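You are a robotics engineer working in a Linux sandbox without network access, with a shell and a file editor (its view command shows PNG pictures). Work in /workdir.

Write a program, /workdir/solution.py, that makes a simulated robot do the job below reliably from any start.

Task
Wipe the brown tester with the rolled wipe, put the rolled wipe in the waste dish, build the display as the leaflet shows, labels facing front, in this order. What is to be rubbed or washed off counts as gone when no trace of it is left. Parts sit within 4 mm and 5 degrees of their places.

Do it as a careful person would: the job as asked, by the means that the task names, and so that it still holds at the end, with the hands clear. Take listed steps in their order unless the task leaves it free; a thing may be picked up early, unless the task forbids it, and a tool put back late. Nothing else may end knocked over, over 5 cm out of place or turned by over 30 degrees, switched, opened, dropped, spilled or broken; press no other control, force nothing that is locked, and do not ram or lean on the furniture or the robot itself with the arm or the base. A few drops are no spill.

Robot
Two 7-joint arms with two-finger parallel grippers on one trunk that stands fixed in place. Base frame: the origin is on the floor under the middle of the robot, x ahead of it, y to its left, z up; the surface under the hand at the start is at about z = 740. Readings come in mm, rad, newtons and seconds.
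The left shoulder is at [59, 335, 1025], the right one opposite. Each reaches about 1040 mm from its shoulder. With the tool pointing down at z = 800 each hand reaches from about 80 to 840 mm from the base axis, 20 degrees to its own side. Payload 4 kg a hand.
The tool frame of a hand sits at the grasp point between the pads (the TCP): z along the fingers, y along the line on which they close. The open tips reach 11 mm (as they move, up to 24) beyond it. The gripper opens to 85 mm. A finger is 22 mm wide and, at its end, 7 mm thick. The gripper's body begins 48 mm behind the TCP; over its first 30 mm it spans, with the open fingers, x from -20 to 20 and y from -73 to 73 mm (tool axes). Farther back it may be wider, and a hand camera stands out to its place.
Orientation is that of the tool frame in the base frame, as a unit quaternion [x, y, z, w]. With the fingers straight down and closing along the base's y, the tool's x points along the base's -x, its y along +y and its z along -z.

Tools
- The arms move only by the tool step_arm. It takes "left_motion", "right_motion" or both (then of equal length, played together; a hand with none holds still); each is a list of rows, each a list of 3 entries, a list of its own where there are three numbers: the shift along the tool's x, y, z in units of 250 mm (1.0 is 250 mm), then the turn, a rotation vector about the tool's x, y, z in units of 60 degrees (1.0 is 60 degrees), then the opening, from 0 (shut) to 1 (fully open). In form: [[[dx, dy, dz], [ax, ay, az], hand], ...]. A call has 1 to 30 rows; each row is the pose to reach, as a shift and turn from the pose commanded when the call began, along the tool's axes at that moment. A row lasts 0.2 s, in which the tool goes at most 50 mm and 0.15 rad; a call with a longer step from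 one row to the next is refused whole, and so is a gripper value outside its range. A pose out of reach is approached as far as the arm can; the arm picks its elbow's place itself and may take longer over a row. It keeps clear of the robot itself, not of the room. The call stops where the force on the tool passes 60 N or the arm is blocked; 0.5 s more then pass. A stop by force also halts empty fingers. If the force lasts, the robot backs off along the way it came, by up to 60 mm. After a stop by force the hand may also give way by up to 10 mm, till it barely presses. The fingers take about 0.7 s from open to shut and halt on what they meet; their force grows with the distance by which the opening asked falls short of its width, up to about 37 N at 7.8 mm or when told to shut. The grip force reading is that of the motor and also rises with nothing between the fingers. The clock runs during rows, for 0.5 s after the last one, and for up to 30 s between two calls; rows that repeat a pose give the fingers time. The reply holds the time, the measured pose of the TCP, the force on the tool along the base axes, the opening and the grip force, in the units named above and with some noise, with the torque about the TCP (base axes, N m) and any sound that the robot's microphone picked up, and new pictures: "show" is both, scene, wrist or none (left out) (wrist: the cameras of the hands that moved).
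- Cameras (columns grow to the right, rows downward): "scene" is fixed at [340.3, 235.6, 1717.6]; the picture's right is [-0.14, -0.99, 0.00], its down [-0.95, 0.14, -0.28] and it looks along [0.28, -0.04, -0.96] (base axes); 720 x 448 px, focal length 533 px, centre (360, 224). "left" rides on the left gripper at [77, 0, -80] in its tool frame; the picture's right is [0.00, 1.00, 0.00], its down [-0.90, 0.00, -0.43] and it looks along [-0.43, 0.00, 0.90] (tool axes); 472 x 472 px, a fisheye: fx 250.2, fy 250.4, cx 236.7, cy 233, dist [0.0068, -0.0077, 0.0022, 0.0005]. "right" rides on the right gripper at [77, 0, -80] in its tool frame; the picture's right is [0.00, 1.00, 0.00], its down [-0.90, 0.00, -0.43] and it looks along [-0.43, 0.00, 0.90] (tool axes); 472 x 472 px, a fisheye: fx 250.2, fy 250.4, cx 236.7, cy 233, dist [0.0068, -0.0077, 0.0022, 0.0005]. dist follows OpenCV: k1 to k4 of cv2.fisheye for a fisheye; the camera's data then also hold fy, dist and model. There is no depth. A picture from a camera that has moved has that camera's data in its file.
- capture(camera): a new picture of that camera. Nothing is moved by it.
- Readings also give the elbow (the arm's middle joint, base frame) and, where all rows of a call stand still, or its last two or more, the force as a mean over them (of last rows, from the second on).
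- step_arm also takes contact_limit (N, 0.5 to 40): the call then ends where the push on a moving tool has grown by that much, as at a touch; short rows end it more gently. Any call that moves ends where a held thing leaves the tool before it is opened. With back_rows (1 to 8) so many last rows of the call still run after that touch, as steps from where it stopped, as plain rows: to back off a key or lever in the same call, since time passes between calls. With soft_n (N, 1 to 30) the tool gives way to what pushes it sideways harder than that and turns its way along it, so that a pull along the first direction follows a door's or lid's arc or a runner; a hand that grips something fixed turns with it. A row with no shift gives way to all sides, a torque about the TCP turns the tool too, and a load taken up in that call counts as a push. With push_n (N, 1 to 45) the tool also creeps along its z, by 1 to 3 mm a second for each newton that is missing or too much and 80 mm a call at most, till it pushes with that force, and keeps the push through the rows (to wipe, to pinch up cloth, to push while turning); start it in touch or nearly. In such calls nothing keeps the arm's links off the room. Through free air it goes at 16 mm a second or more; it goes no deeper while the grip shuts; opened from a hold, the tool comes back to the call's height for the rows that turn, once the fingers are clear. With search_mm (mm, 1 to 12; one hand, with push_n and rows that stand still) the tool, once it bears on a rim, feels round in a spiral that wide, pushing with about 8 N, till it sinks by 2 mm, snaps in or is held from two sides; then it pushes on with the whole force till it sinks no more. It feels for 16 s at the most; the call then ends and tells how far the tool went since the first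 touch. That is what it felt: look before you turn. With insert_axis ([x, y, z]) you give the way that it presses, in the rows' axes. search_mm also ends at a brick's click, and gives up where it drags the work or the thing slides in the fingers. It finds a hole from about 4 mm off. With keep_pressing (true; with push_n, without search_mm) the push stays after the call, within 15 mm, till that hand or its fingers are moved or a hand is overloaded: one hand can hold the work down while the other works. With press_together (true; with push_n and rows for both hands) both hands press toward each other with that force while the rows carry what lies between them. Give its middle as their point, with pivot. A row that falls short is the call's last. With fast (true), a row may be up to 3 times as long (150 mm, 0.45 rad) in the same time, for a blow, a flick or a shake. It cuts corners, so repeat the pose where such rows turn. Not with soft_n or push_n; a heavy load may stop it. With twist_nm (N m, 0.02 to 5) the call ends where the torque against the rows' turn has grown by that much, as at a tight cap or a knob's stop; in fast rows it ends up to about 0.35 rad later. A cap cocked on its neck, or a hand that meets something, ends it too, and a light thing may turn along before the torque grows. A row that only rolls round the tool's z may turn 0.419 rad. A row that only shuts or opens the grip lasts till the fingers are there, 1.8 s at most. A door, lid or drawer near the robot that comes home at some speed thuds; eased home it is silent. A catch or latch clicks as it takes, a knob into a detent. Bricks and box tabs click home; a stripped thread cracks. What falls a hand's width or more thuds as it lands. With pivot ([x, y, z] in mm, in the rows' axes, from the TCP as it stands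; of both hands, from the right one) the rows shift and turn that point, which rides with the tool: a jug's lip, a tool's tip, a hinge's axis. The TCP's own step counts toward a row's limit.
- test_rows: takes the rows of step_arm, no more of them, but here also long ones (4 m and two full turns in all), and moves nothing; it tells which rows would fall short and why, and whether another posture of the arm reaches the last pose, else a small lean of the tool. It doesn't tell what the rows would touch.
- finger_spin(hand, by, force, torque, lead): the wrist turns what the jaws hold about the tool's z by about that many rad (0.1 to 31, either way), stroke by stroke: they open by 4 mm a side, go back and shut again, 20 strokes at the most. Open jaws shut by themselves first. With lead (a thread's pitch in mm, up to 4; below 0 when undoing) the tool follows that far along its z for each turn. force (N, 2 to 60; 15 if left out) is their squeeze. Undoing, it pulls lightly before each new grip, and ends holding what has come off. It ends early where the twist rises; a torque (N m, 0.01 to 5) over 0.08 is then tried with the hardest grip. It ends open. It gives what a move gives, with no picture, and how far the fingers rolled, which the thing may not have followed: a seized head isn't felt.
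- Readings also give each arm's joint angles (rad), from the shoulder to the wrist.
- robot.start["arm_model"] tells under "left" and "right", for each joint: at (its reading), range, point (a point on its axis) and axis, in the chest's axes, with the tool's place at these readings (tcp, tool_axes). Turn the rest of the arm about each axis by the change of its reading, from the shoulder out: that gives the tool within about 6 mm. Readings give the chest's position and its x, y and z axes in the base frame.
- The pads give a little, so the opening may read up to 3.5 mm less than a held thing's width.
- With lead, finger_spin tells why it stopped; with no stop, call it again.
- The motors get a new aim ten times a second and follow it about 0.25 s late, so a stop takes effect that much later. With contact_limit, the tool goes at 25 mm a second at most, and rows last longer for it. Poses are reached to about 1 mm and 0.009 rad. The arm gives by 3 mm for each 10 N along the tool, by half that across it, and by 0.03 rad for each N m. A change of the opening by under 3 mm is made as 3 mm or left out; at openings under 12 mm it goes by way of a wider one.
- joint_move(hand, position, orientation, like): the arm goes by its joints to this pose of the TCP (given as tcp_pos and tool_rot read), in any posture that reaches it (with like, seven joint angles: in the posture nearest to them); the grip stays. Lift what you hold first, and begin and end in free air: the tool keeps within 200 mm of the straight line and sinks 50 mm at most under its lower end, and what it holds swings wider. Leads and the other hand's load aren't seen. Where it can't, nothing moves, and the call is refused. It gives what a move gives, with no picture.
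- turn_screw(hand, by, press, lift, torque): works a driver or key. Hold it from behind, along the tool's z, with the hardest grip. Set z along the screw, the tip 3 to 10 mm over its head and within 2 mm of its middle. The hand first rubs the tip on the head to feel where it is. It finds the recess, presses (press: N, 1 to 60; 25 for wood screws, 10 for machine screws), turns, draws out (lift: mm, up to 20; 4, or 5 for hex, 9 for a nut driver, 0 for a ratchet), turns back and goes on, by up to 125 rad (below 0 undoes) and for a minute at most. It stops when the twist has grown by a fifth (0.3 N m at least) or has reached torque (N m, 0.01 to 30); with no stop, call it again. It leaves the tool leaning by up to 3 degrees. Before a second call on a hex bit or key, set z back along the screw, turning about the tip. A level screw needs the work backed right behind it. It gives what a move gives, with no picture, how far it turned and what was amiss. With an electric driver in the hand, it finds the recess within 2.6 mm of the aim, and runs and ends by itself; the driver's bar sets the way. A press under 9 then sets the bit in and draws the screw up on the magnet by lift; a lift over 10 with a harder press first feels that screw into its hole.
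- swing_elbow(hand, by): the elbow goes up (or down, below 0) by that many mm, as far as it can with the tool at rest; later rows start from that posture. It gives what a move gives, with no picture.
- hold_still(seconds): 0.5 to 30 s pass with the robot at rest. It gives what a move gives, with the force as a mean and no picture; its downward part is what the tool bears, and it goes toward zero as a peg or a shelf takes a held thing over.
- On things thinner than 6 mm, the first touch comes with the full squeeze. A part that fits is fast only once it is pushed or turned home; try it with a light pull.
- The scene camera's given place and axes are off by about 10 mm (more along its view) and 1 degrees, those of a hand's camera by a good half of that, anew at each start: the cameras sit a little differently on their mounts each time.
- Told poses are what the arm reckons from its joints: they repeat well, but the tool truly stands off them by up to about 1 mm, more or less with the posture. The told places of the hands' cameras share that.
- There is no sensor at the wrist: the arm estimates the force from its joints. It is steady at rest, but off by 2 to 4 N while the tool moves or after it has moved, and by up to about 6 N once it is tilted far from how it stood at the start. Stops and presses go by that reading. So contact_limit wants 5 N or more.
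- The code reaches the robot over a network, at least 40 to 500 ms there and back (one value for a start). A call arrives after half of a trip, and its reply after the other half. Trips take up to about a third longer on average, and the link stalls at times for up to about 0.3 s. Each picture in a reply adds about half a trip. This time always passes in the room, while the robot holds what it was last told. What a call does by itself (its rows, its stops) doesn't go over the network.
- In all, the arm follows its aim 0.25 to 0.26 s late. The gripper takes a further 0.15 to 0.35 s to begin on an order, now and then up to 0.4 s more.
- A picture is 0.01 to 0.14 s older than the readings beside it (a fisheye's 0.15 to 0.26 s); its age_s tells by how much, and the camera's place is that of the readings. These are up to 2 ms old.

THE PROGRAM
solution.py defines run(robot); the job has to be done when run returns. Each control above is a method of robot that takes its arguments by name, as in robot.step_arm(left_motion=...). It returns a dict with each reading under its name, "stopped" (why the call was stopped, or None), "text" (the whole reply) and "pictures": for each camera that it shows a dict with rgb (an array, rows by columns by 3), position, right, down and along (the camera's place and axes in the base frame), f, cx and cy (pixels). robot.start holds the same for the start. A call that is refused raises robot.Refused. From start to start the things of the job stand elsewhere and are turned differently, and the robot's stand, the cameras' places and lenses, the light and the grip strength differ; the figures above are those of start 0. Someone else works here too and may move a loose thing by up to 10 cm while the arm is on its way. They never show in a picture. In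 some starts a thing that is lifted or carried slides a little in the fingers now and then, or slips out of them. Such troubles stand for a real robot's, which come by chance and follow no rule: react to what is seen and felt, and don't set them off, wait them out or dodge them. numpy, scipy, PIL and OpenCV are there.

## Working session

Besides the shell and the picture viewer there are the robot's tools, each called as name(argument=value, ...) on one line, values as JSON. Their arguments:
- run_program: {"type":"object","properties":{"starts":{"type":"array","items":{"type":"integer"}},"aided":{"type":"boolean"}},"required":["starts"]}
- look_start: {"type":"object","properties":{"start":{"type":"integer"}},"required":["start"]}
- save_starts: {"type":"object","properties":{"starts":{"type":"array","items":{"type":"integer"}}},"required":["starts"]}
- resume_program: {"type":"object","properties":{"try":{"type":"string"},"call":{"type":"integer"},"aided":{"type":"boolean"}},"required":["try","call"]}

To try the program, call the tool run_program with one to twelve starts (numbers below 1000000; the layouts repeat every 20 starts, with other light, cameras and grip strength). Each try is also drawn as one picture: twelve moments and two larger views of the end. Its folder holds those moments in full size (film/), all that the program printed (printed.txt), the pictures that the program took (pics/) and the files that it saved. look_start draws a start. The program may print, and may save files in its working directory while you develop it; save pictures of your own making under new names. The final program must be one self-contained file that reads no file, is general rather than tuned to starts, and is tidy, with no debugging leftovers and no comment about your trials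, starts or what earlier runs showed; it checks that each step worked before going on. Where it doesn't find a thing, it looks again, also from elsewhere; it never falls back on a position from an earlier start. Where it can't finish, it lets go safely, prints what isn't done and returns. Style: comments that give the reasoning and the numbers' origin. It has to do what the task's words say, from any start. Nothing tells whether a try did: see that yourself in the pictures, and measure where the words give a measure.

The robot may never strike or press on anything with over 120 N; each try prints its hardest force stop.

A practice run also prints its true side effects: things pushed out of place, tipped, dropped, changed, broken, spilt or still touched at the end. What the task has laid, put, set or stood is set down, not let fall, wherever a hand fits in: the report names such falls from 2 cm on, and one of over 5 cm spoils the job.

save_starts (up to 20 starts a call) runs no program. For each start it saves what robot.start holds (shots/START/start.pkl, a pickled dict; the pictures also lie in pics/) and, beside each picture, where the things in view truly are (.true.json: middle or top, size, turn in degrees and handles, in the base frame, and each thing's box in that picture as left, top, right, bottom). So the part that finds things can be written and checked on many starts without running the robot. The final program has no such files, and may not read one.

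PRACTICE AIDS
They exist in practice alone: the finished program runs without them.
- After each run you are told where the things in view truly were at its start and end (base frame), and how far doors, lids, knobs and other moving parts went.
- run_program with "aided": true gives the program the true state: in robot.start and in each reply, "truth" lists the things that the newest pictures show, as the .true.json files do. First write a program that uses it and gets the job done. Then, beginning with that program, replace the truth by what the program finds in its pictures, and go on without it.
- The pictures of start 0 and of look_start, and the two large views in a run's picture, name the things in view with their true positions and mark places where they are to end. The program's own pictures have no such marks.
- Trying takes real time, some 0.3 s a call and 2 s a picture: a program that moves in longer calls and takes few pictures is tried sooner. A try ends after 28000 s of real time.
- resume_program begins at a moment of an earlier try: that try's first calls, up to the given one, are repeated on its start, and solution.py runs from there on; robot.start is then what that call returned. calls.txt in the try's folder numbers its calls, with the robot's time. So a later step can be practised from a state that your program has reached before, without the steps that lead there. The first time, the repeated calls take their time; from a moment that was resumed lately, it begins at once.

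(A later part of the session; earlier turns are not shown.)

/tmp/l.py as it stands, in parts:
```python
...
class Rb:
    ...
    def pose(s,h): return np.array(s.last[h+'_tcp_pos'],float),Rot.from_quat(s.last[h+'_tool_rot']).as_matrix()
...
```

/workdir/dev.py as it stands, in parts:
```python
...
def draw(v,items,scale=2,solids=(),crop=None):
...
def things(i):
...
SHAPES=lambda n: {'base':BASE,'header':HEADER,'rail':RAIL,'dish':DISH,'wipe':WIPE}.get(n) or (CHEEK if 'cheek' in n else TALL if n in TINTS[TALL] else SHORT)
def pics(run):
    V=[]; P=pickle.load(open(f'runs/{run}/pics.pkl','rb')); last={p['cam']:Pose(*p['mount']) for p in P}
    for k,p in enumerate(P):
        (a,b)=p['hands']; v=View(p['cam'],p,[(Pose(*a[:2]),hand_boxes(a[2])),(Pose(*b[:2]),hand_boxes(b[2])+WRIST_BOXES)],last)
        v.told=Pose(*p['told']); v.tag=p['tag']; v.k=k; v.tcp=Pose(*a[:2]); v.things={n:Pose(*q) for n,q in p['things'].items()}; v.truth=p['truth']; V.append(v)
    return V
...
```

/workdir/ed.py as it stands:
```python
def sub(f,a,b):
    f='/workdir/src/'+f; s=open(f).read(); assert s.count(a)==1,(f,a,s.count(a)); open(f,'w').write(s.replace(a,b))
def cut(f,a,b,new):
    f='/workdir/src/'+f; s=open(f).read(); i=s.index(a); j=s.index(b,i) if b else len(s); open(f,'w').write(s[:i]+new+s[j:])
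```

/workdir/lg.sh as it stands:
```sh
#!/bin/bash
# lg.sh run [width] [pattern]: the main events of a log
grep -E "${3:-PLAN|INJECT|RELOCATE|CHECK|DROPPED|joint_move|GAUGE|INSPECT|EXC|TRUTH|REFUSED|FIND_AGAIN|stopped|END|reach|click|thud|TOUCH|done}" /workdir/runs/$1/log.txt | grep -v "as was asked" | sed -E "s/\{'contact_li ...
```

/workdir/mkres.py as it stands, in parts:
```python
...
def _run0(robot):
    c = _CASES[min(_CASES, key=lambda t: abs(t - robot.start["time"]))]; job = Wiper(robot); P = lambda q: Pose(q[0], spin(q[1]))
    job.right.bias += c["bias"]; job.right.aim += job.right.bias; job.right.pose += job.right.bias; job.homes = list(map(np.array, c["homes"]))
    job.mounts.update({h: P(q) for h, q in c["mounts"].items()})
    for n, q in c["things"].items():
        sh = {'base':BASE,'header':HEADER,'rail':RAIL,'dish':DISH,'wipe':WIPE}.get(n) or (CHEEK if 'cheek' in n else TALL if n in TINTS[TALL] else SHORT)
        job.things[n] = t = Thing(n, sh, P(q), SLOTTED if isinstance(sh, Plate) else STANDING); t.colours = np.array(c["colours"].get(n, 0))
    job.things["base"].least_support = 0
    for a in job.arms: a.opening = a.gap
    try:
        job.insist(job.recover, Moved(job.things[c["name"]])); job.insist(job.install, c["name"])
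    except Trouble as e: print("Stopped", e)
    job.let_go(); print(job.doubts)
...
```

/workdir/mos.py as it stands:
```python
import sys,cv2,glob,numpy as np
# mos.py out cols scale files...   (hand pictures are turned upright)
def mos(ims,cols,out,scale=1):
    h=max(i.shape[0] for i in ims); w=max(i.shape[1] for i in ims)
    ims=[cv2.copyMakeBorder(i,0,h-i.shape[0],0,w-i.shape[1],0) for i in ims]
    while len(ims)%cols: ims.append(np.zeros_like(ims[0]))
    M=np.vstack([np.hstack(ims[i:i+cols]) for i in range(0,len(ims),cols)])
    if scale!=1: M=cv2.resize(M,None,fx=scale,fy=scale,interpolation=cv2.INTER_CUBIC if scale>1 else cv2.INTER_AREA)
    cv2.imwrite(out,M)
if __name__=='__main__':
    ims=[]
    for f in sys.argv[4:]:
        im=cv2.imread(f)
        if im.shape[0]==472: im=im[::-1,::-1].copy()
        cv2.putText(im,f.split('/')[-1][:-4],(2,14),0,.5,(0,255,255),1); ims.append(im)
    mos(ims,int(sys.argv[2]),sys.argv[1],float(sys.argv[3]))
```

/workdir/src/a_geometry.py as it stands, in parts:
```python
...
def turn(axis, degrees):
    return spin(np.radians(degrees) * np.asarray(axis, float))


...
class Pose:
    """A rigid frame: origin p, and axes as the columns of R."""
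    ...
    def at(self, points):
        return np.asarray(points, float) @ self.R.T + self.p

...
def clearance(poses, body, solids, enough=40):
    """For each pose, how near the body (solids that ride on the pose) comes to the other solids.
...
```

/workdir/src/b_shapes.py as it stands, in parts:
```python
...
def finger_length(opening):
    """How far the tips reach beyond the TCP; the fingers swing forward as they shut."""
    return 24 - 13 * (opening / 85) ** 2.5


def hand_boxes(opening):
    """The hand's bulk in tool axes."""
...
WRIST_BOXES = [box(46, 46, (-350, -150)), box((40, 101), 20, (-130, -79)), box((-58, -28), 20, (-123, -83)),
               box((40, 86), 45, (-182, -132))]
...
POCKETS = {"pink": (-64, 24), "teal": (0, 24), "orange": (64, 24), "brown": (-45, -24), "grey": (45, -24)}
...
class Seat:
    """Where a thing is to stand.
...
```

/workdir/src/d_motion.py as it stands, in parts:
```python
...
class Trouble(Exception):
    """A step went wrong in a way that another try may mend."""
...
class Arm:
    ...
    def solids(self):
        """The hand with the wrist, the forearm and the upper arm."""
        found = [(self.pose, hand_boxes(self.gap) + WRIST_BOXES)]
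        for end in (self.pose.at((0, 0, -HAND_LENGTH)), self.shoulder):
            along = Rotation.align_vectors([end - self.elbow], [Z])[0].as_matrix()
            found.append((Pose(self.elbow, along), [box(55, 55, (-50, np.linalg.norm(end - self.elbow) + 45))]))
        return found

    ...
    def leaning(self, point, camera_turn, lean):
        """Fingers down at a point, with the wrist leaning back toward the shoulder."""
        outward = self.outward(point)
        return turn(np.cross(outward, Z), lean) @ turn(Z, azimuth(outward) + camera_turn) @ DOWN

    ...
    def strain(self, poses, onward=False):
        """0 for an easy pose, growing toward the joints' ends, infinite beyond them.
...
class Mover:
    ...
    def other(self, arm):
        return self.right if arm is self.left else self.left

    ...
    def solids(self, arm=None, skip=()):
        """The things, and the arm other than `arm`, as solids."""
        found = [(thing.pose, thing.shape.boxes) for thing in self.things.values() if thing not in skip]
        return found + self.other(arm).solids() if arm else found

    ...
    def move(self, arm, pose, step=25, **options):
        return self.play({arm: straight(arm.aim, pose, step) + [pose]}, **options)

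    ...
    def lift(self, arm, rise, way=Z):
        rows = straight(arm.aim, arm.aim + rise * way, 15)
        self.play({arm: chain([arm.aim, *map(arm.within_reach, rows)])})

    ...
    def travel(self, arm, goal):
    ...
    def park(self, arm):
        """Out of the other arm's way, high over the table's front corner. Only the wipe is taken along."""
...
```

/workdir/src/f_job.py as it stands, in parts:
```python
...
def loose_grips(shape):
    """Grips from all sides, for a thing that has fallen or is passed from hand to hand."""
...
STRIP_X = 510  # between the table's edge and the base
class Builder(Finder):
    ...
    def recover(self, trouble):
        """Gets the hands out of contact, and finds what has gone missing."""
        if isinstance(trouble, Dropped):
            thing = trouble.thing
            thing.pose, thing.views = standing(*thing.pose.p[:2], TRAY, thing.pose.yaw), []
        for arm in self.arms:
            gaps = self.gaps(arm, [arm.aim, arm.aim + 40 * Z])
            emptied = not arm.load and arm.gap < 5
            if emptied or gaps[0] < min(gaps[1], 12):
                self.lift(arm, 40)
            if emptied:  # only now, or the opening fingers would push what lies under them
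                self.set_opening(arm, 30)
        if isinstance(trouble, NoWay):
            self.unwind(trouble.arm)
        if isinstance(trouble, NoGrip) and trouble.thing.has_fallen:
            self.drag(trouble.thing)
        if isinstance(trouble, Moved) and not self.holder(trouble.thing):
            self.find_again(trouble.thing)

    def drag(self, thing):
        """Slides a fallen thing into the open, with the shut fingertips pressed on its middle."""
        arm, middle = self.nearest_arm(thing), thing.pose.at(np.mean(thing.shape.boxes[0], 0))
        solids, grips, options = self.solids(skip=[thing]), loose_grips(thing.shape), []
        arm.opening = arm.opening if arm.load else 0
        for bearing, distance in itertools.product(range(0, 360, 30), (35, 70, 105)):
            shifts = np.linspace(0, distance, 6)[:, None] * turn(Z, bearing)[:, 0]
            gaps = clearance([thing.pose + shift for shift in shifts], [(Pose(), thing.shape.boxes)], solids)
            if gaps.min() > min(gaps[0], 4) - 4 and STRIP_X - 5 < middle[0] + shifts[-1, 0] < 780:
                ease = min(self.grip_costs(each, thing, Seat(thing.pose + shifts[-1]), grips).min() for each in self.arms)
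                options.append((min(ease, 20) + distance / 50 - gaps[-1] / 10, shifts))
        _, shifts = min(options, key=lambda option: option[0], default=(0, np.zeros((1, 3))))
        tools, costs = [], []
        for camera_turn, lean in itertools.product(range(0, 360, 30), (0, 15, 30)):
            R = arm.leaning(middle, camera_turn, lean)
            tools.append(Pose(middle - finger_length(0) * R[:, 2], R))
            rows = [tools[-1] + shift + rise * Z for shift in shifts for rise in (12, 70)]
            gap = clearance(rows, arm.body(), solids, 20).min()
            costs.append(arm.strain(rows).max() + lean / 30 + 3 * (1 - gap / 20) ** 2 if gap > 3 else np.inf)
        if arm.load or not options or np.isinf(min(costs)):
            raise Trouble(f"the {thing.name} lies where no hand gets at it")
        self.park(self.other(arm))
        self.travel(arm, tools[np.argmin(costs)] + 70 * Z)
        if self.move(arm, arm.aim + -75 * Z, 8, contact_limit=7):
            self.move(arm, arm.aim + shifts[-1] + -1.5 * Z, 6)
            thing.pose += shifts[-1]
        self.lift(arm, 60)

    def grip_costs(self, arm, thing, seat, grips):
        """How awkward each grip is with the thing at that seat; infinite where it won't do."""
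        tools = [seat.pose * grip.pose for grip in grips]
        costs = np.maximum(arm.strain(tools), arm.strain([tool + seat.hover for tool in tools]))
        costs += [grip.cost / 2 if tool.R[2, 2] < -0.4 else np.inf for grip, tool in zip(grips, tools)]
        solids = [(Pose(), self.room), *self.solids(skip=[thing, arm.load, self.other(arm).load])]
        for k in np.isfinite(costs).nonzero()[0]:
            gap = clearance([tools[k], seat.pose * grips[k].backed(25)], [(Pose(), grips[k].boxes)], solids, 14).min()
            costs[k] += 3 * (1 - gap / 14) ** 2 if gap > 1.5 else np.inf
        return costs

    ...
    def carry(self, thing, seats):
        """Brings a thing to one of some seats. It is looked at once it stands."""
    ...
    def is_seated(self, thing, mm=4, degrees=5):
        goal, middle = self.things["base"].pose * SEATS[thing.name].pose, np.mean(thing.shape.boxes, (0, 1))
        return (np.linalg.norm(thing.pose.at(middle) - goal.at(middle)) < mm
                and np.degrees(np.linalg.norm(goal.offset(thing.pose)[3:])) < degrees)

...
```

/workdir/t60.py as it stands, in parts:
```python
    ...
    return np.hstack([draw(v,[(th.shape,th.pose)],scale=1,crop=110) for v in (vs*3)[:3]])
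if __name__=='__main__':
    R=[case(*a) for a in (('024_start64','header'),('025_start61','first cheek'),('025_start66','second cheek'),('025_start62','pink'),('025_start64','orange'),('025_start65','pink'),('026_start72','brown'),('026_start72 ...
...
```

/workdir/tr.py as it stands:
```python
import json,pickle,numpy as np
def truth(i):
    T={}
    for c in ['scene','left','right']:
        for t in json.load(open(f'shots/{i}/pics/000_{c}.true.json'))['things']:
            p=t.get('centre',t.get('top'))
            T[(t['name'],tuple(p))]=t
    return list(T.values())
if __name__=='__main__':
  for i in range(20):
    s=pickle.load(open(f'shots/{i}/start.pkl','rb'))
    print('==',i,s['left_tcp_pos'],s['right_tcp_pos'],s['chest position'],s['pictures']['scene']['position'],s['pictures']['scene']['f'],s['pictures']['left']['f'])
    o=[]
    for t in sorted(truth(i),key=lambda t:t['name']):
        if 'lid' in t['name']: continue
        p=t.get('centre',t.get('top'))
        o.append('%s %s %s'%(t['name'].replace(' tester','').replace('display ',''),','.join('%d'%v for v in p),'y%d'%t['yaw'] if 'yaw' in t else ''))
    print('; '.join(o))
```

resume_program(try="025_start62", call=160, aided=true)

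```text
start 62: the program ran to its end; ended at 573 s after 86 calls; force stops 0; side effects: none; picture: runs/027_start62/film.png
truly, at the start (base frame, mm): rolled wipe middle [565.0, -316.0, 757.0], its own corners [[562.0, -263.0, 764.0], [558.0, -284.0, 762.0], [574.0, -286.0, 750.0], [575.0, -261.0, 752.0]], 11% lying open; brown tester middle [613.0, -182.0, 801.0], turned -95.0 degrees; display dish top [564.0, 314.0, 752.0], turned -75.0 degrees; side cheek middle [689.0, 424.0, 810.0], turned -75.0 degrees; side cheek middle [665.0, 325.0, 810.0], turned -75.0 degrees; header card middle [745.0, 392.0, 805.0], turned -75.0 degrees; front rail middle [608.0, 356.0, 764.0], turned -75.0 degrees; pink tester middle [765.0, -357.0, 816.0], turned -154.0 degrees; teal tester middle [753.0, -173.0, 816.0], turned -76.0 degrees; orange tester middle [735.0, -258.0, 816.0], turned -83.0 degrees; grey tester middle [657.0, -340.0, 801.0], turned -78.0 degrees; brown tester's flip lid middle [612.0, -181.0, 858.0], turned to -0.0 degrees (shut 0.0, open 150.0); grey tester's flip lid middle [657.0, -340.0, 858.0], turned to -0.0 degrees (shut 0.0, open 150.0); waste dish middle [564.0, 314.0, 762.0], turned -75.0 degrees; display base middle [625.0, 20.0, 763.0], turned -90.0 degrees; orange tester's flip lid middle [734.0, -258.0, 887.0], turned to -0.0 degrees (shut 0.0, open 150.0)
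truly, at the end (base frame, mm): rolled wipe middle [567.0, -325.0, 757.0], its own corners [[563.0, -273.0, 764.0], [560.0, -293.0, 762.0], [575.0, -295.0, 749.0], [575.0, -270.0, 752.0]], 11% lying open; brown tester middle [613.0, -193.0, 801.0], turned -96.0 degrees; display dish top [563.0, 314.0, 752.0], turned -75.0 degrees; side cheek middle [626.0, -88.0, 811.0], turned 0.0 degrees; side cheek middle [625.0, 128.0, 811.0], turned 0.0 degrees; header card middle [678.0, 20.0, 896.0], turned -90.0 degrees; front rail middle [574.0, 21.0, 782.0], turned -90.0 degrees; pink tester middle [649.0, 84.0, 847.0], turned -89.0 degrees; teal tester middle [749.0, -177.0, 816.0], turned -74.0 degrees; orange tester middle [735.0, -263.0, 816.0], turned -81.0 degrees; grey tester middle [661.0, -348.0, 801.0], turned -76.0 degrees; grey tester's flip lid middle [660.0, -348.0, 858.0], turned to -0.0 degrees (shut 0.0, open 150.0); waste dish middle [563.0, 314.0, 762.0], turned -75.0 degrees; parts board middle [643.0, 365.0, 751.0], turned -75.0 degrees; brown tester's flip lid middle [612.0, -193.0, 858.0], turned to -0.0 degrees (shut 0.0, open 150.0); orange tester's flip lid middle [734.0, -263.0, 887.0], turned to -0.0 degrees (shut 0.0, open 150.0)
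truly, parts that move: brown tester's flip lid turns from 0 (shut) to 150 (open) degrees: -0 at the start, -0 to -0 on the way, -0 at the end; grey tester's flip lid turns from 0 (shut) to 150 (open) degrees: -0 at the start, -0 to -0 on the way, -0 at the end; orange tester's flip lid turns from 0 (shut) to 150 (open) degrees: -0 at the start, -0 to -0 on the way, -0 at the end; pink tester's flip lid turns from 0 (shut) to 150 (open) degrees: -0 at the start, -0 to -0 on the way, -0 at the end; teal tester's flip lid turns from 0 (shut) to 150 (open) degrees: -0 at the start, -0 to -0 on the way, -0 at the end
[]
```

```bash
cd /workdir; ./lg.sh 027_start62 170 "PLAN|INJECT|RELOCATE|DROPPED|joint_move|GAUGE|INSPECT|EXC|TRUTH|REFUSED|FIND_AGAIN|stopped|END|thud|done|HAND_OVER|drag/"
```

```text
#8 RELOCATE pink 115 True (528.1 -136.4 756.2 y0.7 t91.3)
#8 FIND_AGAIN pink(528.1 -136.4 756.2 y0.7 t91.3)
#8 RECOVER done
#8 EXC in plan NoGrip the pink can't be gripped
#8 EXC in install NoGrip the pink can't be gripped
#9 drag/travel R26 [ 530.8 -119.2 892. ] o0.0 F[ 0.6 -1.3 -0.7] q[-0.3 1.4 -1.8 1.5 1.3 1.7 0.5] 
#10 drag/travel R13 [527.1 -86.2 849.1] o0.0 F[ 0.9 -0.6 -0.4] q[-0.1 1.4 -1.7 1.5 1.4 1.8 1.7] 
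#12 drag/move R7 [ 509.4 -115.8 795.4] o0.0 F[2.5 1.6 3.7] q[-0.2 1.5 -1.7 1.6 1.5 1.7 1.7] 
#12 TRUTH rolled wipe [565.0, -316.0, 757.0] None -> [567.0, -325.0, 757.0] None tilt None
#12 TRUTH brown tester [615.0, -184.0, 801.0] -98.0 -> [613.0, -193.0, 801.0] -96.0 tilt 0
#12 TRUTH pink tester [527.0, -68.0, 756.0] -179.0 -> [515.0, -82.0, 756.0] -175.0 tilt 91
#12 TRUTH teal tester [753.0, -173.0, 816.0] -76.0 -> [749.0, -177.0, 816.0] -74.0 tilt 0
#12 TRUTH orange tester [735.0, -258.0, 816.0] -83.0 -> [735.0, -263.0, 816.0] -81.0 tilt 0
#12 TRUTH grey tester [657.0, -340.0, 801.0] -78.0 -> [661.0, -348.0, 801.0] -76.0 tilt 0
#13 drag/lift R5 [ 508.5 -117. 853.2] o0.0 F[ 1.3 0.2 -0.2] q[-0.2 1.4 -1.7 1.6 1.4 1.7 1.7] 
#13 DRAG done
#19 RELOCATE pink 115 True (521.3 -150.8 762.8 y-176.7 t93.2)
#19 FIND_AGAIN pink(521.3 -150.8 762.8 y-176.7 t93.2)
#19 RECOVER done
#19 PLAN pink right tilt 110 width 50 -> hand-over [ 4.3 10.4 20.9]
#26 TRUTH pink tester [515.0, -82.0, 756.0] -175.0 -> [515.0, -82.0, 801.0] -175.0 tilt 91
#27 TRUTH pink tester [515.0, -82.0, 801.0] -175.0 -> [520.0, 170.0, 909.0] 144.0 tilt 64
#30 GAUGE pink pic 8 sup 0.57 slide [-0.9 0.4 0.1 4.6 0.5 2.2]
#42 hand_over/park joint_move R0 [ 449.6 -519.6 1009.9] o70.4 F[ 1. -1.2 -1.1] q[-1.1 0.5 -1. 1.6 0.5 1.3 -1.5] 
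#42 HAND_OVER pink to left at [ 0. 2.5 142.7]
#43 TRUTH pink tester [521.0, 170.0, 908.0] 144.0 -> [510.0, 20.0, 837.0] -2.0 tilt 1
#47 GAUGE pink pic 12 sup 0.67 slide [ 0.8 -0.2 -0.4 0. -0.7 -1.1]
#48 TRUTH pink tester [510.0, 20.0, 837.0] -2.0 -> [510.0, 20.0, 811.0] -1.0 tilt 0
#49 TRUTH pink tester [510.0, 20.0, 811.0] -1.0 -> [510.0, 20.0, 808.0] -1.0 tilt 1
#57 settle_label/park joint_move L0 [ 449.9 520.4 1010.1] o44.9 F[ 1.8 0.1 -0.1] q[-1.1 0.5 -1. 1.6 0.5 1.3 -1.5] 
#61 PLAN pink right tilt 12 width 29 -> (649.2 83.7 779.0 y-90.1 t0.0)
#70 TRUTH pink tester [509.0, 21.0, 808.0] -1.0 -> [509.0, 21.0, 853.0] -1.0 tilt 0
#71 TRUTH pink tester [509.0, 21.0, 853.0] -1.0 -> [604.0, 84.0, 871.0] -90.0 tilt 0
#75 GAUGE pink pic 19 sup 0.73 slide [-0.2 0.4 1.1 0.1 -0.3 -0.8]
#76 TRUTH pink tester [604.0, 84.0, 871.0] -90.0 -> [649.0, 84.0, 857.0] -89.0 tilt 0
#77 TRUTH pink tester [649.0, 84.0, 857.0] -89.0 -> [649.0, 84.0, 847.0] -89.0 tilt 0
#82 INSPECT pink True off [ 0.1 0.4 0.2 0.7 -0. 1.3]
#82 INSTALL pink done
#86 let_go/park joint_move R0 [ 449.8 -519.4 1010.4] o44.9 F[ 1.1 -0.2 -0.5] q[-1.1 0.5 -1. 1.6 0.4 1.3 -1.5] 
#86 END
```

View /workdir/runs/027_start62/film.png

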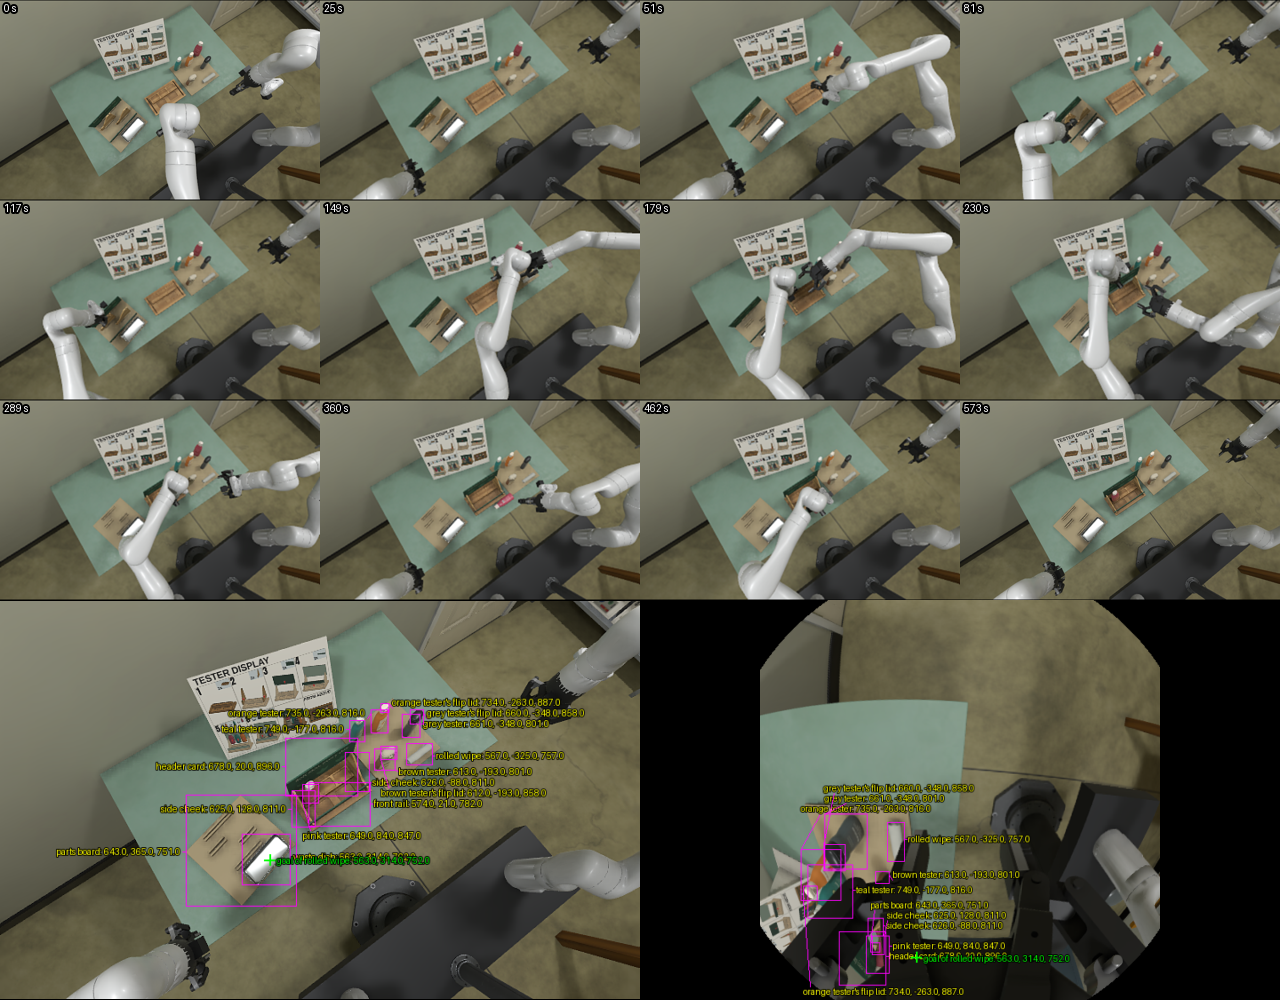

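resume_program(try="025_start65", call=161, aided=true)

```text
start 65: the program ran to its end; ended at 464 s after 10 calls; force stops 0; side effects: none; picture: runs/028_start65/film.png
truly, at the start (base frame, mm): rolled wipe middle [561.0, -118.0, 757.0], its own corners [[565.0, -65.0, 764.0], [558.0, -85.0, 762.0], [573.0, -89.0, 749.0], [577.0, -64.0, 752.0]], 11% lying open; brown tester middle [624.0, 10.0, 801.0], turned -102.0 degrees; display dish top [530.0, 479.0, 752.0], turned -91.0 degrees; side cheek middle [680.0, 551.0, 810.0], turned -91.0 degrees; side cheek middle [630.0, 462.0, 810.0], turned -91.0 degrees; header card middle [725.0, 505.0, 805.0], turned -91.0 degrees; front rail middle [584.0, 508.0, 764.0], turned -91.0 degrees; pink tester middle [748.0, -168.0, 816.0], turned -104.0 degrees; teal tester middle [764.0, 2.0, 816.0], turned -83.0 degrees; orange tester middle [723.0, -91.0, 816.0], turned -167.0 degrees; grey tester middle [649.0, -153.0, 801.0], turned -85.0 degrees; waste dish middle [530.0, 479.0, 762.0], turned -91.0 degrees
truly, at the end (base frame, mm): rolled wipe middle [561.0, -118.0, 757.0], its own corners [[565.0, -65.0, 764.0], [558.0, -85.0, 762.0], [573.0, -89.0, 749.0], [577.0, -64.0, 752.0]], 11% lying open; brown tester middle [624.0, -2.0, 801.0], turned -107.0 degrees; display dish top [529.0, 478.0, 752.0], turned -91.0 degrees; side cheek middle [626.0, 113.0, 811.0], turned 0.0 degrees; side cheek middle [624.0, 329.0, 811.0], turned 0.0 degrees; header card middle [677.0, 221.0, 896.0], turned -90.0 degrees; front rail middle [573.0, 221.0, 782.0], turned -90.0 degrees; pink tester middle [687.0, 43.0, 764.0], turned 74.0 degrees; teal tester middle [845.0, -91.0, 756.0], turned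 -153.0 degrees; orange tester middle [723.0, -91.0, 816.0], turned -167.0 degrees; grey tester middle [649.0, -153.0, 801.0], turned -85.0 degrees; waste dish middle [529.0, 478.0, 762.0], turned -91.0 degrees; parts board middle [620.0, 507.0, 751.0], turned -91.0 degrees; display base middle [625.0, 220.0, 763.0], turned -90.0 degrees; grey tester's flip lid middle [648.0, -153.0, 858.0], turned to -0.0 degrees (shut 0.0, open 150.0)
truly, parts that move: grey tester's flip lid turns from 0 (shut) to 150 (open) degrees: -0 at the start, -0 to -0 on the way, -0 at the end; pink tester's flip lid turns from 0 (shut) to 150 (open) degrees: -0 at the start, -0 to -0 on the way, -0 at the end; orange tester's flip lid turns from 0 (shut) to 150 (open) degrees: -0 at the start, -0 to -0 on the way, -0 at the end; brown tester's flip lid turns from 0 (shut) to 150 (open) degrees: -0 at the start, -0 to -0 on the way, -0 at the end; teal tester's flip lid turns from 0 (shut) to 150 (open) degrees: -0 at the start, -0 to -0 on the way, -0 at the end
Stopped the pink lies where no hand gets at it
[]
```

resume_program(try="025_start61", call=52, aided=true)

```text
start 61: the program ran to its end; ended at 231 s after 35 calls; force stops 0; side effects: none; picture: runs/029_start61/film.png
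truly, at the start (base frame, mm): rolled wipe middle [506.0, -200.0, 757.0], its own corners [[500.0, -148.0, 764.0], [498.0, -168.0, 761.0], [514.0, -170.0, 750.0], [515.0, -144.0, 752.0]], 11% lying open; brown tester middle [549.0, -64.0, 801.0], turned -93.0 degrees; display dish top [531.0, 456.0, 752.0], turned -83.0 degrees; side cheek middle [669.0, 549.0, 810.0], turned -83.0 degrees; side cheek middle [633.0, 454.0, 810.0], turned -83.0 degrees; header card middle [721.0, 511.0, 805.0], turned -83.0 degrees; front rail middle [581.0, 492.0, 764.0], turned -83.0 degrees; pink tester middle [700.0, -219.0, 816.0], turned -95.0 degrees; teal tester middle [697.0, -40.0, 816.0], turned 93.0 degrees; orange tester middle [674.0, -135.0, 816.0], turned -81.0 degrees; grey tester middle [600.0, -221.0, 801.0], turned -76.0 degrees; brown tester's flip lid middle [549.0, -64.0, 858.0], turned to -0.0 degrees (shut 0.0, open 150.0); grey tester's flip lid middle [599.0, -221.0, 858.0], turned to -0.0 degrees (shut 0.0, open 150.0); orange tester's flip lid middle [673.0, -136.0, 887.0], turned to -0.0 degrees (shut 0.0, open 150.0); pink tester's flip lid middle [699.0, -219.0, 887.0], turned to -0.0 degrees (shut 0.0, open 150.0); teal tester's flip lid middle [697.0, -40.0, 887.0], turned to -0.0 degrees (shut 0.0, open 150.0)
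truly, at the end (base frame, mm): rolled wipe middle [506.0, -200.0, 757.0], its own corners [[500.0, -148.0, 764.0], [498.0, -168.0, 761.0], [514.0, -170.0, 750.0], [515.0, -144.0, 752.0]], 11% lying open; brown tester middle [549.0, -64.0, 801.0], turned -93.0 degrees; display dish top [531.0, 456.0, 752.0], turned -83.0 degrees; side cheek middle [485.0, 18.0, 749.0], turned -38.0 degrees; side cheek middle [633.0, 454.0, 810.0], turned -83.0 degrees; header card middle [721.0, 511.0, 805.0], turned -83.0 degrees; front rail middle [581.0, 492.0, 764.0], turned -83.0 degrees; pink tester middle [700.0, -219.0, 816.0], turned -95.0 degrees; teal tester middle [697.0, -40.0, 816.0], turned 93.0 degrees; orange tester middle [674.0, -135.0, 816.0], turned -81.0 degrees; grey tester middle [600.0, -221.0, 801.0], turned -76.0 degrees; waste dish middle [531.0, 456.0, 762.0], turned -83.0 degrees; parts board middle [616.0, 497.0, 751.0], turned -83.0 degrees; grey tester's flip lid middle [599.0, -221.0, 858.0], turned to -0.0 degrees (shut 0.0, open 150.0); pink tester's flip lid middle [699.0, -219.0, 887.0], turned to -0.0 degrees (shut 0.0, open 150.0)
truly, parts that move: brown tester's flip lid turns from 0 (shut) to 150 (open) degrees: -0 at the start, -0 to -0 on the way, -0 at the end; grey tester's flip lid turns from 0 (shut) to 150 (open) degrees: -0 at the start, -0 to -0 on the way, -0 at the end; orange tester's flip lid turns from 0 (shut) to 150 (open) degrees: -0 at the start, -0 to -0 on the way, -0 at the end; pink tester's flip lid turns from 0 (shut) to 150 (open) degrees: -0 at the start, -0 to -0 on the way, -0 at the end; teal tester's flip lid turns from 0 (shut) to 150 (open) degrees: -0 at the start, -0 to -0 on the way, -0 at the end
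Stopped 1.0035294117647058 is not a number from 0 to 1
[]
```

```bash
cd /workdir; sed -i 's/PLAN|INJECT|RELOCATE|CHECK/PLAN|HAND_OVER|INJECT|RELOCATE|CHECK/' lg.sh; ./lg.sh 028_start65 150 | uniq | head -12; ./lg.sh 029_start61 170 | head -40; cat > t63.py <<'E'
from dev import *
def show(run,ks,scale=.9):
    V=pics(run); ims=[draw(V[k],[(SHAPES(n),p) for n,p in V[k].things.items() if n in NAMES],scale=scale) for k in ks]
    while len(ims)%3: ims.append(0*ims[0])
    cv2.imwrite('v/a.png',np.vstack([np.hstack(ims[i:i+3]) for i in range(0,len(ims),3)]))
if __name__=='__main__':
    NAMES=[a.replace('_',' ') for a in sys.argv[2].split(',')]; show(sys.argv[1],list(map(int,sys.argv[3:])))
E
python3 t63.py 029_start61 first_cheek 3 4 5 6 7 8
```

```text
#8 RELOCATE pink 115 True (622.1 61.8 764.6 y-106.1 t91.8)
#8 RELOCATE brown 115 True (624.3 -1.9 747.6 y-106.6 t0.1)
#8 FIND_AGAIN pink(622.1 61.8 764.6 y-106.1 t91.8)
#8 RECOVER done
#8 EXC in plan NoGrip the pink can't be gripped
#8 EXC in install NoGrip the pink can't be gripped
#8 EXC in drag Trouble the pink lies where no hand gets at it
#8 EXC in recover Trouble the pink lies where no hand gets at it
#8 RECOVER done
#8 EXC in plan NoGrip the pink can't be gripped
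#8 EXC in install NoGrip the pink can't be gripped
#8 EXC in drag Trouble the pink lies where no hand gets at it
#8 RELOCATE first cheek 115 True (487.1 339.7 750.9 y20.7 t86.4)
#8 FIND_AGAIN first cheek(487.1 339.7 750.9 y20.7 t86.4)
#8 RECOVER done
#8 PLAN first cheek left tilt 90 width 45 -> hand-over [-40. 18.6 22.5]
#16 REFUSED step_arm 1.0035294117647058 is not a number from 0 to 1
#16 EXC in hand_over Refused 1.0035294117647058 is not a number from 0 to 1
#16 EXC in install Refused 1.0035294117647058 is not a number from 0 to 1
#16 RECOVER done
#17 REFUSED step_arm 1.0035294117647058 is not a number from 0 to 1
#17 EXC in hand_over Refused 1.0035294117647058 is not a number from 0 to 1
#17 EXC in install Refused 1.0035294117647058 is not a number from 0 to 1
#17 RECOVER done
#18 REFUSED step_arm 1.0035294117647058 is not a number from 0 to 1
#18 EXC in hand_over Refused 1.0035294117647058 is not a number from 0 to 1
#18 EXC in install Refused 1.0035294117647058 is not a number from 0 to 1
#18 RECOVER done
#19 REFUSED step_arm 1.0035294117647058 is not a number from 0 to 1
#19 EXC in hand_over Refused 1.0035294117647058 is not a number from 0 to 1
#19 EXC in install Refused 1.0035294117647058 is not a number from 0 to 1
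#19 RECOVER done
#20 REFUSED step_arm 1.0035294117647058 is not a number from 0 to 1
#20 EXC in hand_over Refused 1.0035294117647058 is not a number from 0 to 1
#20 EXC in install Refused 1.0035294117647058 is not a number from 0 to 1
#20 RECOVER done
#21 REFUSED step_arm 1.0035294117647058 is not a number from 0 to 1
#21 EXC in hand_over Refused 1.0035294117647058 is not a number from 0 to 1
#21 EXC in install Refused 1.0035294117647058 is not a number from 0 to 1
#21 RECOVER done
#22 REFUSED step_arm 1.0035294117647058 is not a number from 0 to 1
#22 EXC in hand_over Refused 1.0035294117647058 is not a number from 0 to 1
#22 EXC in install Refused 1.0035294117647058 is not a number from 0 to 1
#22 RECOVER done
#23 REFUSED step_arm 1.0035294117647058 is not a number from 0 to 1
#23 EXC in hand_over Refused 1.0035294117647058 is not a number from 0 to 1
#23 EXC in install Refused 1.0035294117647058 is not a number from 0 to 1
#27 ENDTraceback (most recent call last):
  File "/workdir/t63.py", line 7, in <module>
    NAMES=[a.replace('_',' ') for a in sys.argv[2].split(',')]; show(sys.argv[1],list(map(int,sys.argv[3:])))
                                                                ~~~~^^^^^^^^^^^^^^^^^^^^^^^^^^^^^^^^^^^^^^^^^
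  File "/workdir/t63.py", line 3, in show
    V=pics(run); ims=[draw(V[k],[(SHAPES(n),p) for n,p in V[k].things.items() if n in NAMES],scale=scale) for k in ks]
                           ~^^^
IndexError: list index out of range
```

View /workdir/v/a.png

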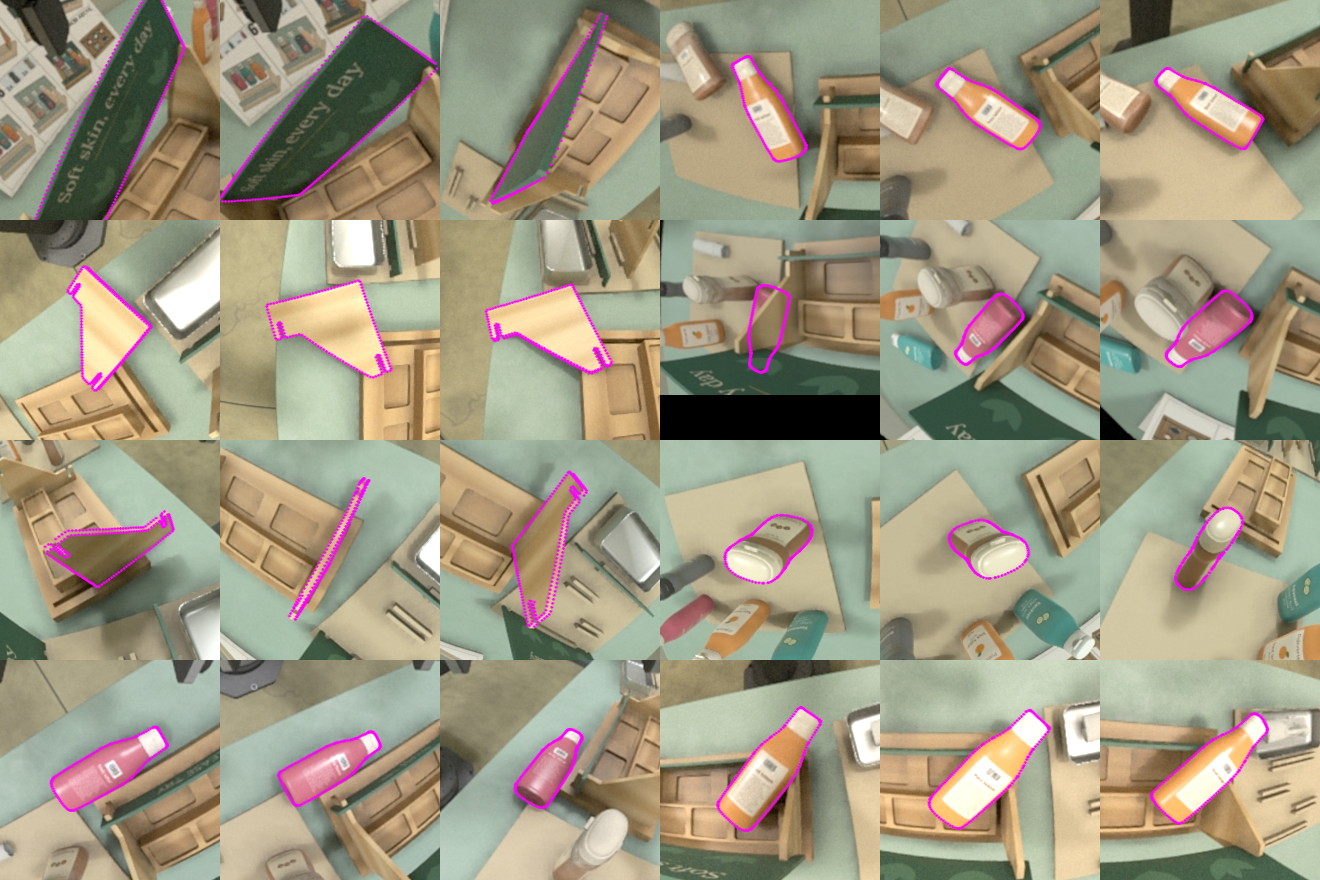

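```bash
cd /workdir; python3 - <<'E'
from ed import *
sub('f_job.py','''            self.drag(trouble.thing)
''','''            self.make_room(trouble.thing)
''')
cut('f_job.py','    def drag(self, thing):','    def grip_costs(','''    def make_room(self, thing):
        """Takes away a tester that stands close to a fallen thing, or else drags that thing into the open."""
        def gap(tester, pose):
            return clearance([pose], [(Pose(), tester.shape.boxes)], [(thing.pose, thing.shape.boxes)], 80)[0]

        for tester in map(self.things.get, POCKETS):
            stops = [stop for stop in self.stops(tester) if gap(tester, stop.pose) > 70]
            if gap(tester, tester.pose) < 45 and stops and not tester.has_fallen and not self.is_seated(tester):
                return self.carry(tester, stops)
        self.drag(thing)

    def way_out(self, thing):
        """Shifts along a free way that makes a fallen thing easier to grip; short, as the tray may be pushed along."""
        grips, options = loose_grips(thing.shape), []
        for bearing, distance in itertools.product(range(0, 360, 30), (30, 50)):
            shifts = np.linspace(0, distance, 6)[:, None] * turn(Z, bearing)[:, 0]
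            poses = [thing.pose + shift for shift in shifts]
            gaps = clearance(poses, [(Pose(), thing.shape.boxes)], self.solids(skip=[thing]))
            x = poses[-1].at(thing.shape.boxes[0].mean(0))[0]
            if gaps.min() > min(gaps[0], 4) - 4 and x > STRIP_X - 15:
                cost = min(self.grip_costs(arm, thing, Seat(poses[-1]), grips).min() for arm in self.arms)
                options.append((min(cost, 20) + distance / 50 - gaps[-1] / 10 + abs(x - 620) / 100, shifts))
        if not options:
            raise Trouble(f"the {thing.name} is hemmed in")
        return min(options, key=lambda option: option[0])[1]

    def drag(self, thing):
        """Slides a fallen thing with the shut fingertips pressed on its middle."""
        shifts, middle, options = self.way_out(thing), thing.pose.at(thing.shape.boxes[0].mean(0)), []
        for arm, camera_turn, lean in itertools.product(self.arms, range(0, 360, 30), (0, 15, 30)):
            R = arm.leaning(middle, camera_turn, lean)
            tool = Pose(middle - finger_length(0) * R[:, 2], R)
            rows = [tool + shift + rise * Z for shift in shifts for rise in (12, 70)]
            gap = clearance(rows, [(Pose(), hand_boxes(0) + WRIST_BOXES)], self.solids(skip=[thing]), 20).min()
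            if gap > 3 and not arm.load and np.isfinite(arm.strain(rows)).all():
                options.append((arm.strain(rows).max() + lean / 30 + 3 * (1 - gap / 20) ** 2, arm, tool))
        if not options:
            raise Trouble(f"no hand gets at the {thing.name}")
        _, arm, tool = min(options, key=lambda option: option[0])
        self.park(self.other(arm))
        arm.opening = 0
        self.travel(arm, tool + 70 * Z)
        if self.move(arm, tool + -5 * Z, 8, contact_limit=7):
            self.move(arm, arm.aim + shifts[-1] + -1.5 * Z, 6)
            thing.pose += shifts[-1]
        self.lift(arm, 60)

''')
E
sed -i 's/a.opening = a.gap/a.opening = min(a.gap, 85)/' mkres.py src/y_res.txt; sed -i 's/job.insist(job.install, c\["name"\])/job.insist(job.install, c["name"]); c["name"] == "pink" and job.insist(job.install, "teal")/' mkres.py src/y_res.txt; ./mk.sh src/y_res.txt
```

```text
2134 solution.py
```

resume_program(try="025_start61", call=52, aided=true)

```text
start 61: the program ran to its end; ended at 361 s after 79 calls; force stops 0; side effects: none; picture: runs/030_start61/film.png
truly, at the start (base frame, mm): rolled wipe middle [506.0, -200.0, 757.0], its own corners [[500.0, -148.0, 764.0], [498.0, -168.0, 761.0], [514.0, -170.0, 750.0], [515.0, -144.0, 752.0]], 11% lying open; brown tester middle [549.0, -64.0, 801.0], turned -93.0 degrees; display dish top [531.0, 456.0, 752.0], turned -83.0 degrees; side cheek middle [669.0, 549.0, 810.0], turned -83.0 degrees; side cheek middle [633.0, 454.0, 810.0], turned -83.0 degrees; header card middle [721.0, 511.0, 805.0], turned -83.0 degrees; front rail middle [581.0, 492.0, 764.0], turned -83.0 degrees; pink tester middle [700.0, -219.0, 816.0], turned -95.0 degrees; teal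 tester middle [697.0, -40.0, 816.0], turned 93.0 degrees; orange tester middle [674.0, -135.0, 816.0], turned -81.0 degrees; grey tester middle [600.0, -221.0, 801.0], turned -76.0 degrees; brown tester's flip lid middle [549.0, -64.0, 858.0], turned to -0.0 degrees (shut 0.0, open 150.0); grey tester's flip lid middle [599.0, -221.0, 858.0], turned to -0.0 degrees (shut 0.0, open 150.0); orange tester's flip lid middle [673.0, -136.0, 887.0], turned to -0.0 degrees (shut 0.0, open 150.0); pink tester's flip lid middle [699.0, -219.0, 887.0], turned to -0.0 degrees (shut 0.0, open 150.0); teal tester's flip lid middle [697.0, -40.0, 887.0], turned to -0.0 degrees (shut 0.0, open 150.0)
truly, at the end (base frame, mm): rolled wipe middle [506.0, -200.0, 757.0], its own corners [[500.0, -148.0, 764.0], [498.0, -168.0, 761.0], [514.0, -170.0, 750.0], [515.0, -144.0, 752.0]], 11% lying open; brown tester middle [549.0, -64.0, 801.0], turned -93.0 degrees; display dish top [531.0, 456.0, 752.0], turned -83.0 degrees; side cheek middle [740.0, -18.0, 749.0], turned 18.0 degrees; side cheek middle [633.0, 454.0, 810.0], turned -83.0 degrees; header card middle [721.0, 511.0, 805.0], turned -83.0 degrees; front rail middle [581.0, 492.0, 764.0], turned -83.0 degrees; pink tester middle [700.0, -219.0, 816.0], turned -95.0 degrees; teal tester middle [696.0, -41.0, 816.0], turned 93.0 degrees; orange tester middle [674.0, -135.0, 816.0], turned -81.0 degrees; grey tester middle [600.0, -221.0, 801.0], turned -76.0 degrees; waste dish middle [531.0, 456.0, 762.0], turned -83.0 degrees; parts board middle [616.0, 497.0, 751.0], turned -83.0 degrees; grey tester's flip lid middle [599.0, -221.0, 858.0], turned to -0.0 degrees (shut 0.0, open 150.0); pink tester's flip lid middle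 [699.0, -219.0, 887.0], turned to -0.0 degrees (shut 0.0, open 150.0)
truly, parts that move: brown tester's flip lid turns from 0 (shut) to 150 (open) degrees: -0 at the start, -0 to -0 on the way, -0 at the end; grey tester's flip lid turns from 0 (shut) to 150 (open) degrees: -0 at the start, -0 to -0 on the way, -0 at the end; orange tester's flip lid turns from 0 (shut) to 150 (open) degrees: -0 at the start, -0 to -0 on the way, -0 at the end; pink tester's flip lid turns from 0 (shut) to 150 (open) degrees: -0 at the start, -0 to -0 on the way, -0 at the end; teal tester's flip lid turns from 0 (shut) to 150 (open) degrees: -0 at the start, -0 to -0 on the way, -0 at the end
Stopped no hand gets at the first cheek
[]
```

resume_program(try="025_start65", call=161, aided=true)

```text
start 65: the program ran to its end; ended at 783 s after 123 calls; force stops 0; side effects: none; picture: runs/031_start65/film.png
truly, at the start (base frame, mm): rolled wipe middle [561.0, -118.0, 757.0], its own corners [[565.0, -65.0, 764.0], [558.0, -85.0, 762.0], [573.0, -89.0, 749.0], [577.0, -64.0, 752.0]], 11% lying open; brown tester middle [624.0, 10.0, 801.0], turned -102.0 degrees; display dish top [530.0, 479.0, 752.0], turned -91.0 degrees; side cheek middle [680.0, 551.0, 810.0], turned -91.0 degrees; side cheek middle [630.0, 462.0, 810.0], turned -91.0 degrees; header card middle [725.0, 505.0, 805.0], turned -91.0 degrees; front rail middle [584.0, 508.0, 764.0], turned -91.0 degrees; pink tester middle [748.0, -168.0, 816.0], turned -104.0 degrees; teal tester middle [764.0, 2.0, 816.0], turned -83.0 degrees; orange tester middle [723.0, -91.0, 816.0], turned -167.0 degrees; grey tester middle [649.0, -153.0, 801.0], turned -85.0 degrees; waste dish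 middle [530.0, 479.0, 762.0], turned -91.0 degrees
truly, at the end (base frame, mm): rolled wipe middle [563.0, -111.0, 757.0], its own corners [[567.0, -59.0, 764.0], [561.0, -79.0, 762.0], [574.0, -83.0, 749.0], [579.0, -58.0, 751.0]], 11% lying open; brown tester middle [510.0, 150.0, 793.0], turned 1.0 degrees; display dish top [529.0, 478.0, 752.0], turned -91.0 degrees; side cheek middle [626.0, 113.0, 811.0], turned 0.0 degrees; side cheek middle [624.0, 329.0, 811.0], turned 0.0 degrees; header card middle [677.0, 221.0, 896.0], turned -90.0 degrees; front rail middle [573.0, 221.0, 782.0], turned -90.0 degrees; pink tester middle [648.0, 284.0, 847.0], turned -89.0 degrees; teal tester middle [845.0, -91.0, 756.0], turned -153.0 degrees; orange tester middle [725.0, -85.0, 816.0], turned -167.0 degrees; grey tester middle [650.0, -147.0, 801.0], turned -86.0 degrees; waste dish middle [529.0, 478.0, 762.0], turned -91.0 degrees; parts board middle [620.0, 507.0, 751.0], turned -91.0 degrees; pink tester's flip lid middle [647.0, 284.0, 918.0], turned to -0.0 degrees (shut 0.0, open 150.0); brown tester's flip lid middle [510.0, 150.0, 850.0], turned to -0.0 degrees (shut 0.0, open 150.0); display base middle [625.0, 220.0, 763.0], turned -90.0 degrees
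truly, parts that move: brown tester's flip lid turns from 0 (shut) to 150 (open) degrees: -0 at the start, -0 to -0 on the way, -0 at the end; orange tester's flip lid turns from 0 (shut) to 150 (open) degrees: -0 at the start, -0 to -0 on the way, -0 at the end; pink tester's flip lid turns from 0 (shut) to 150 (open) degrees: -0 at the start, -0 to -0 on the way, -0 at the end; grey tester's flip lid turns from 0 (shut) to 150 (open) degrees: -0 at the start, -0 to -0 on the way, -0 at the end
Stopped no hand gets at the teal
[]
```

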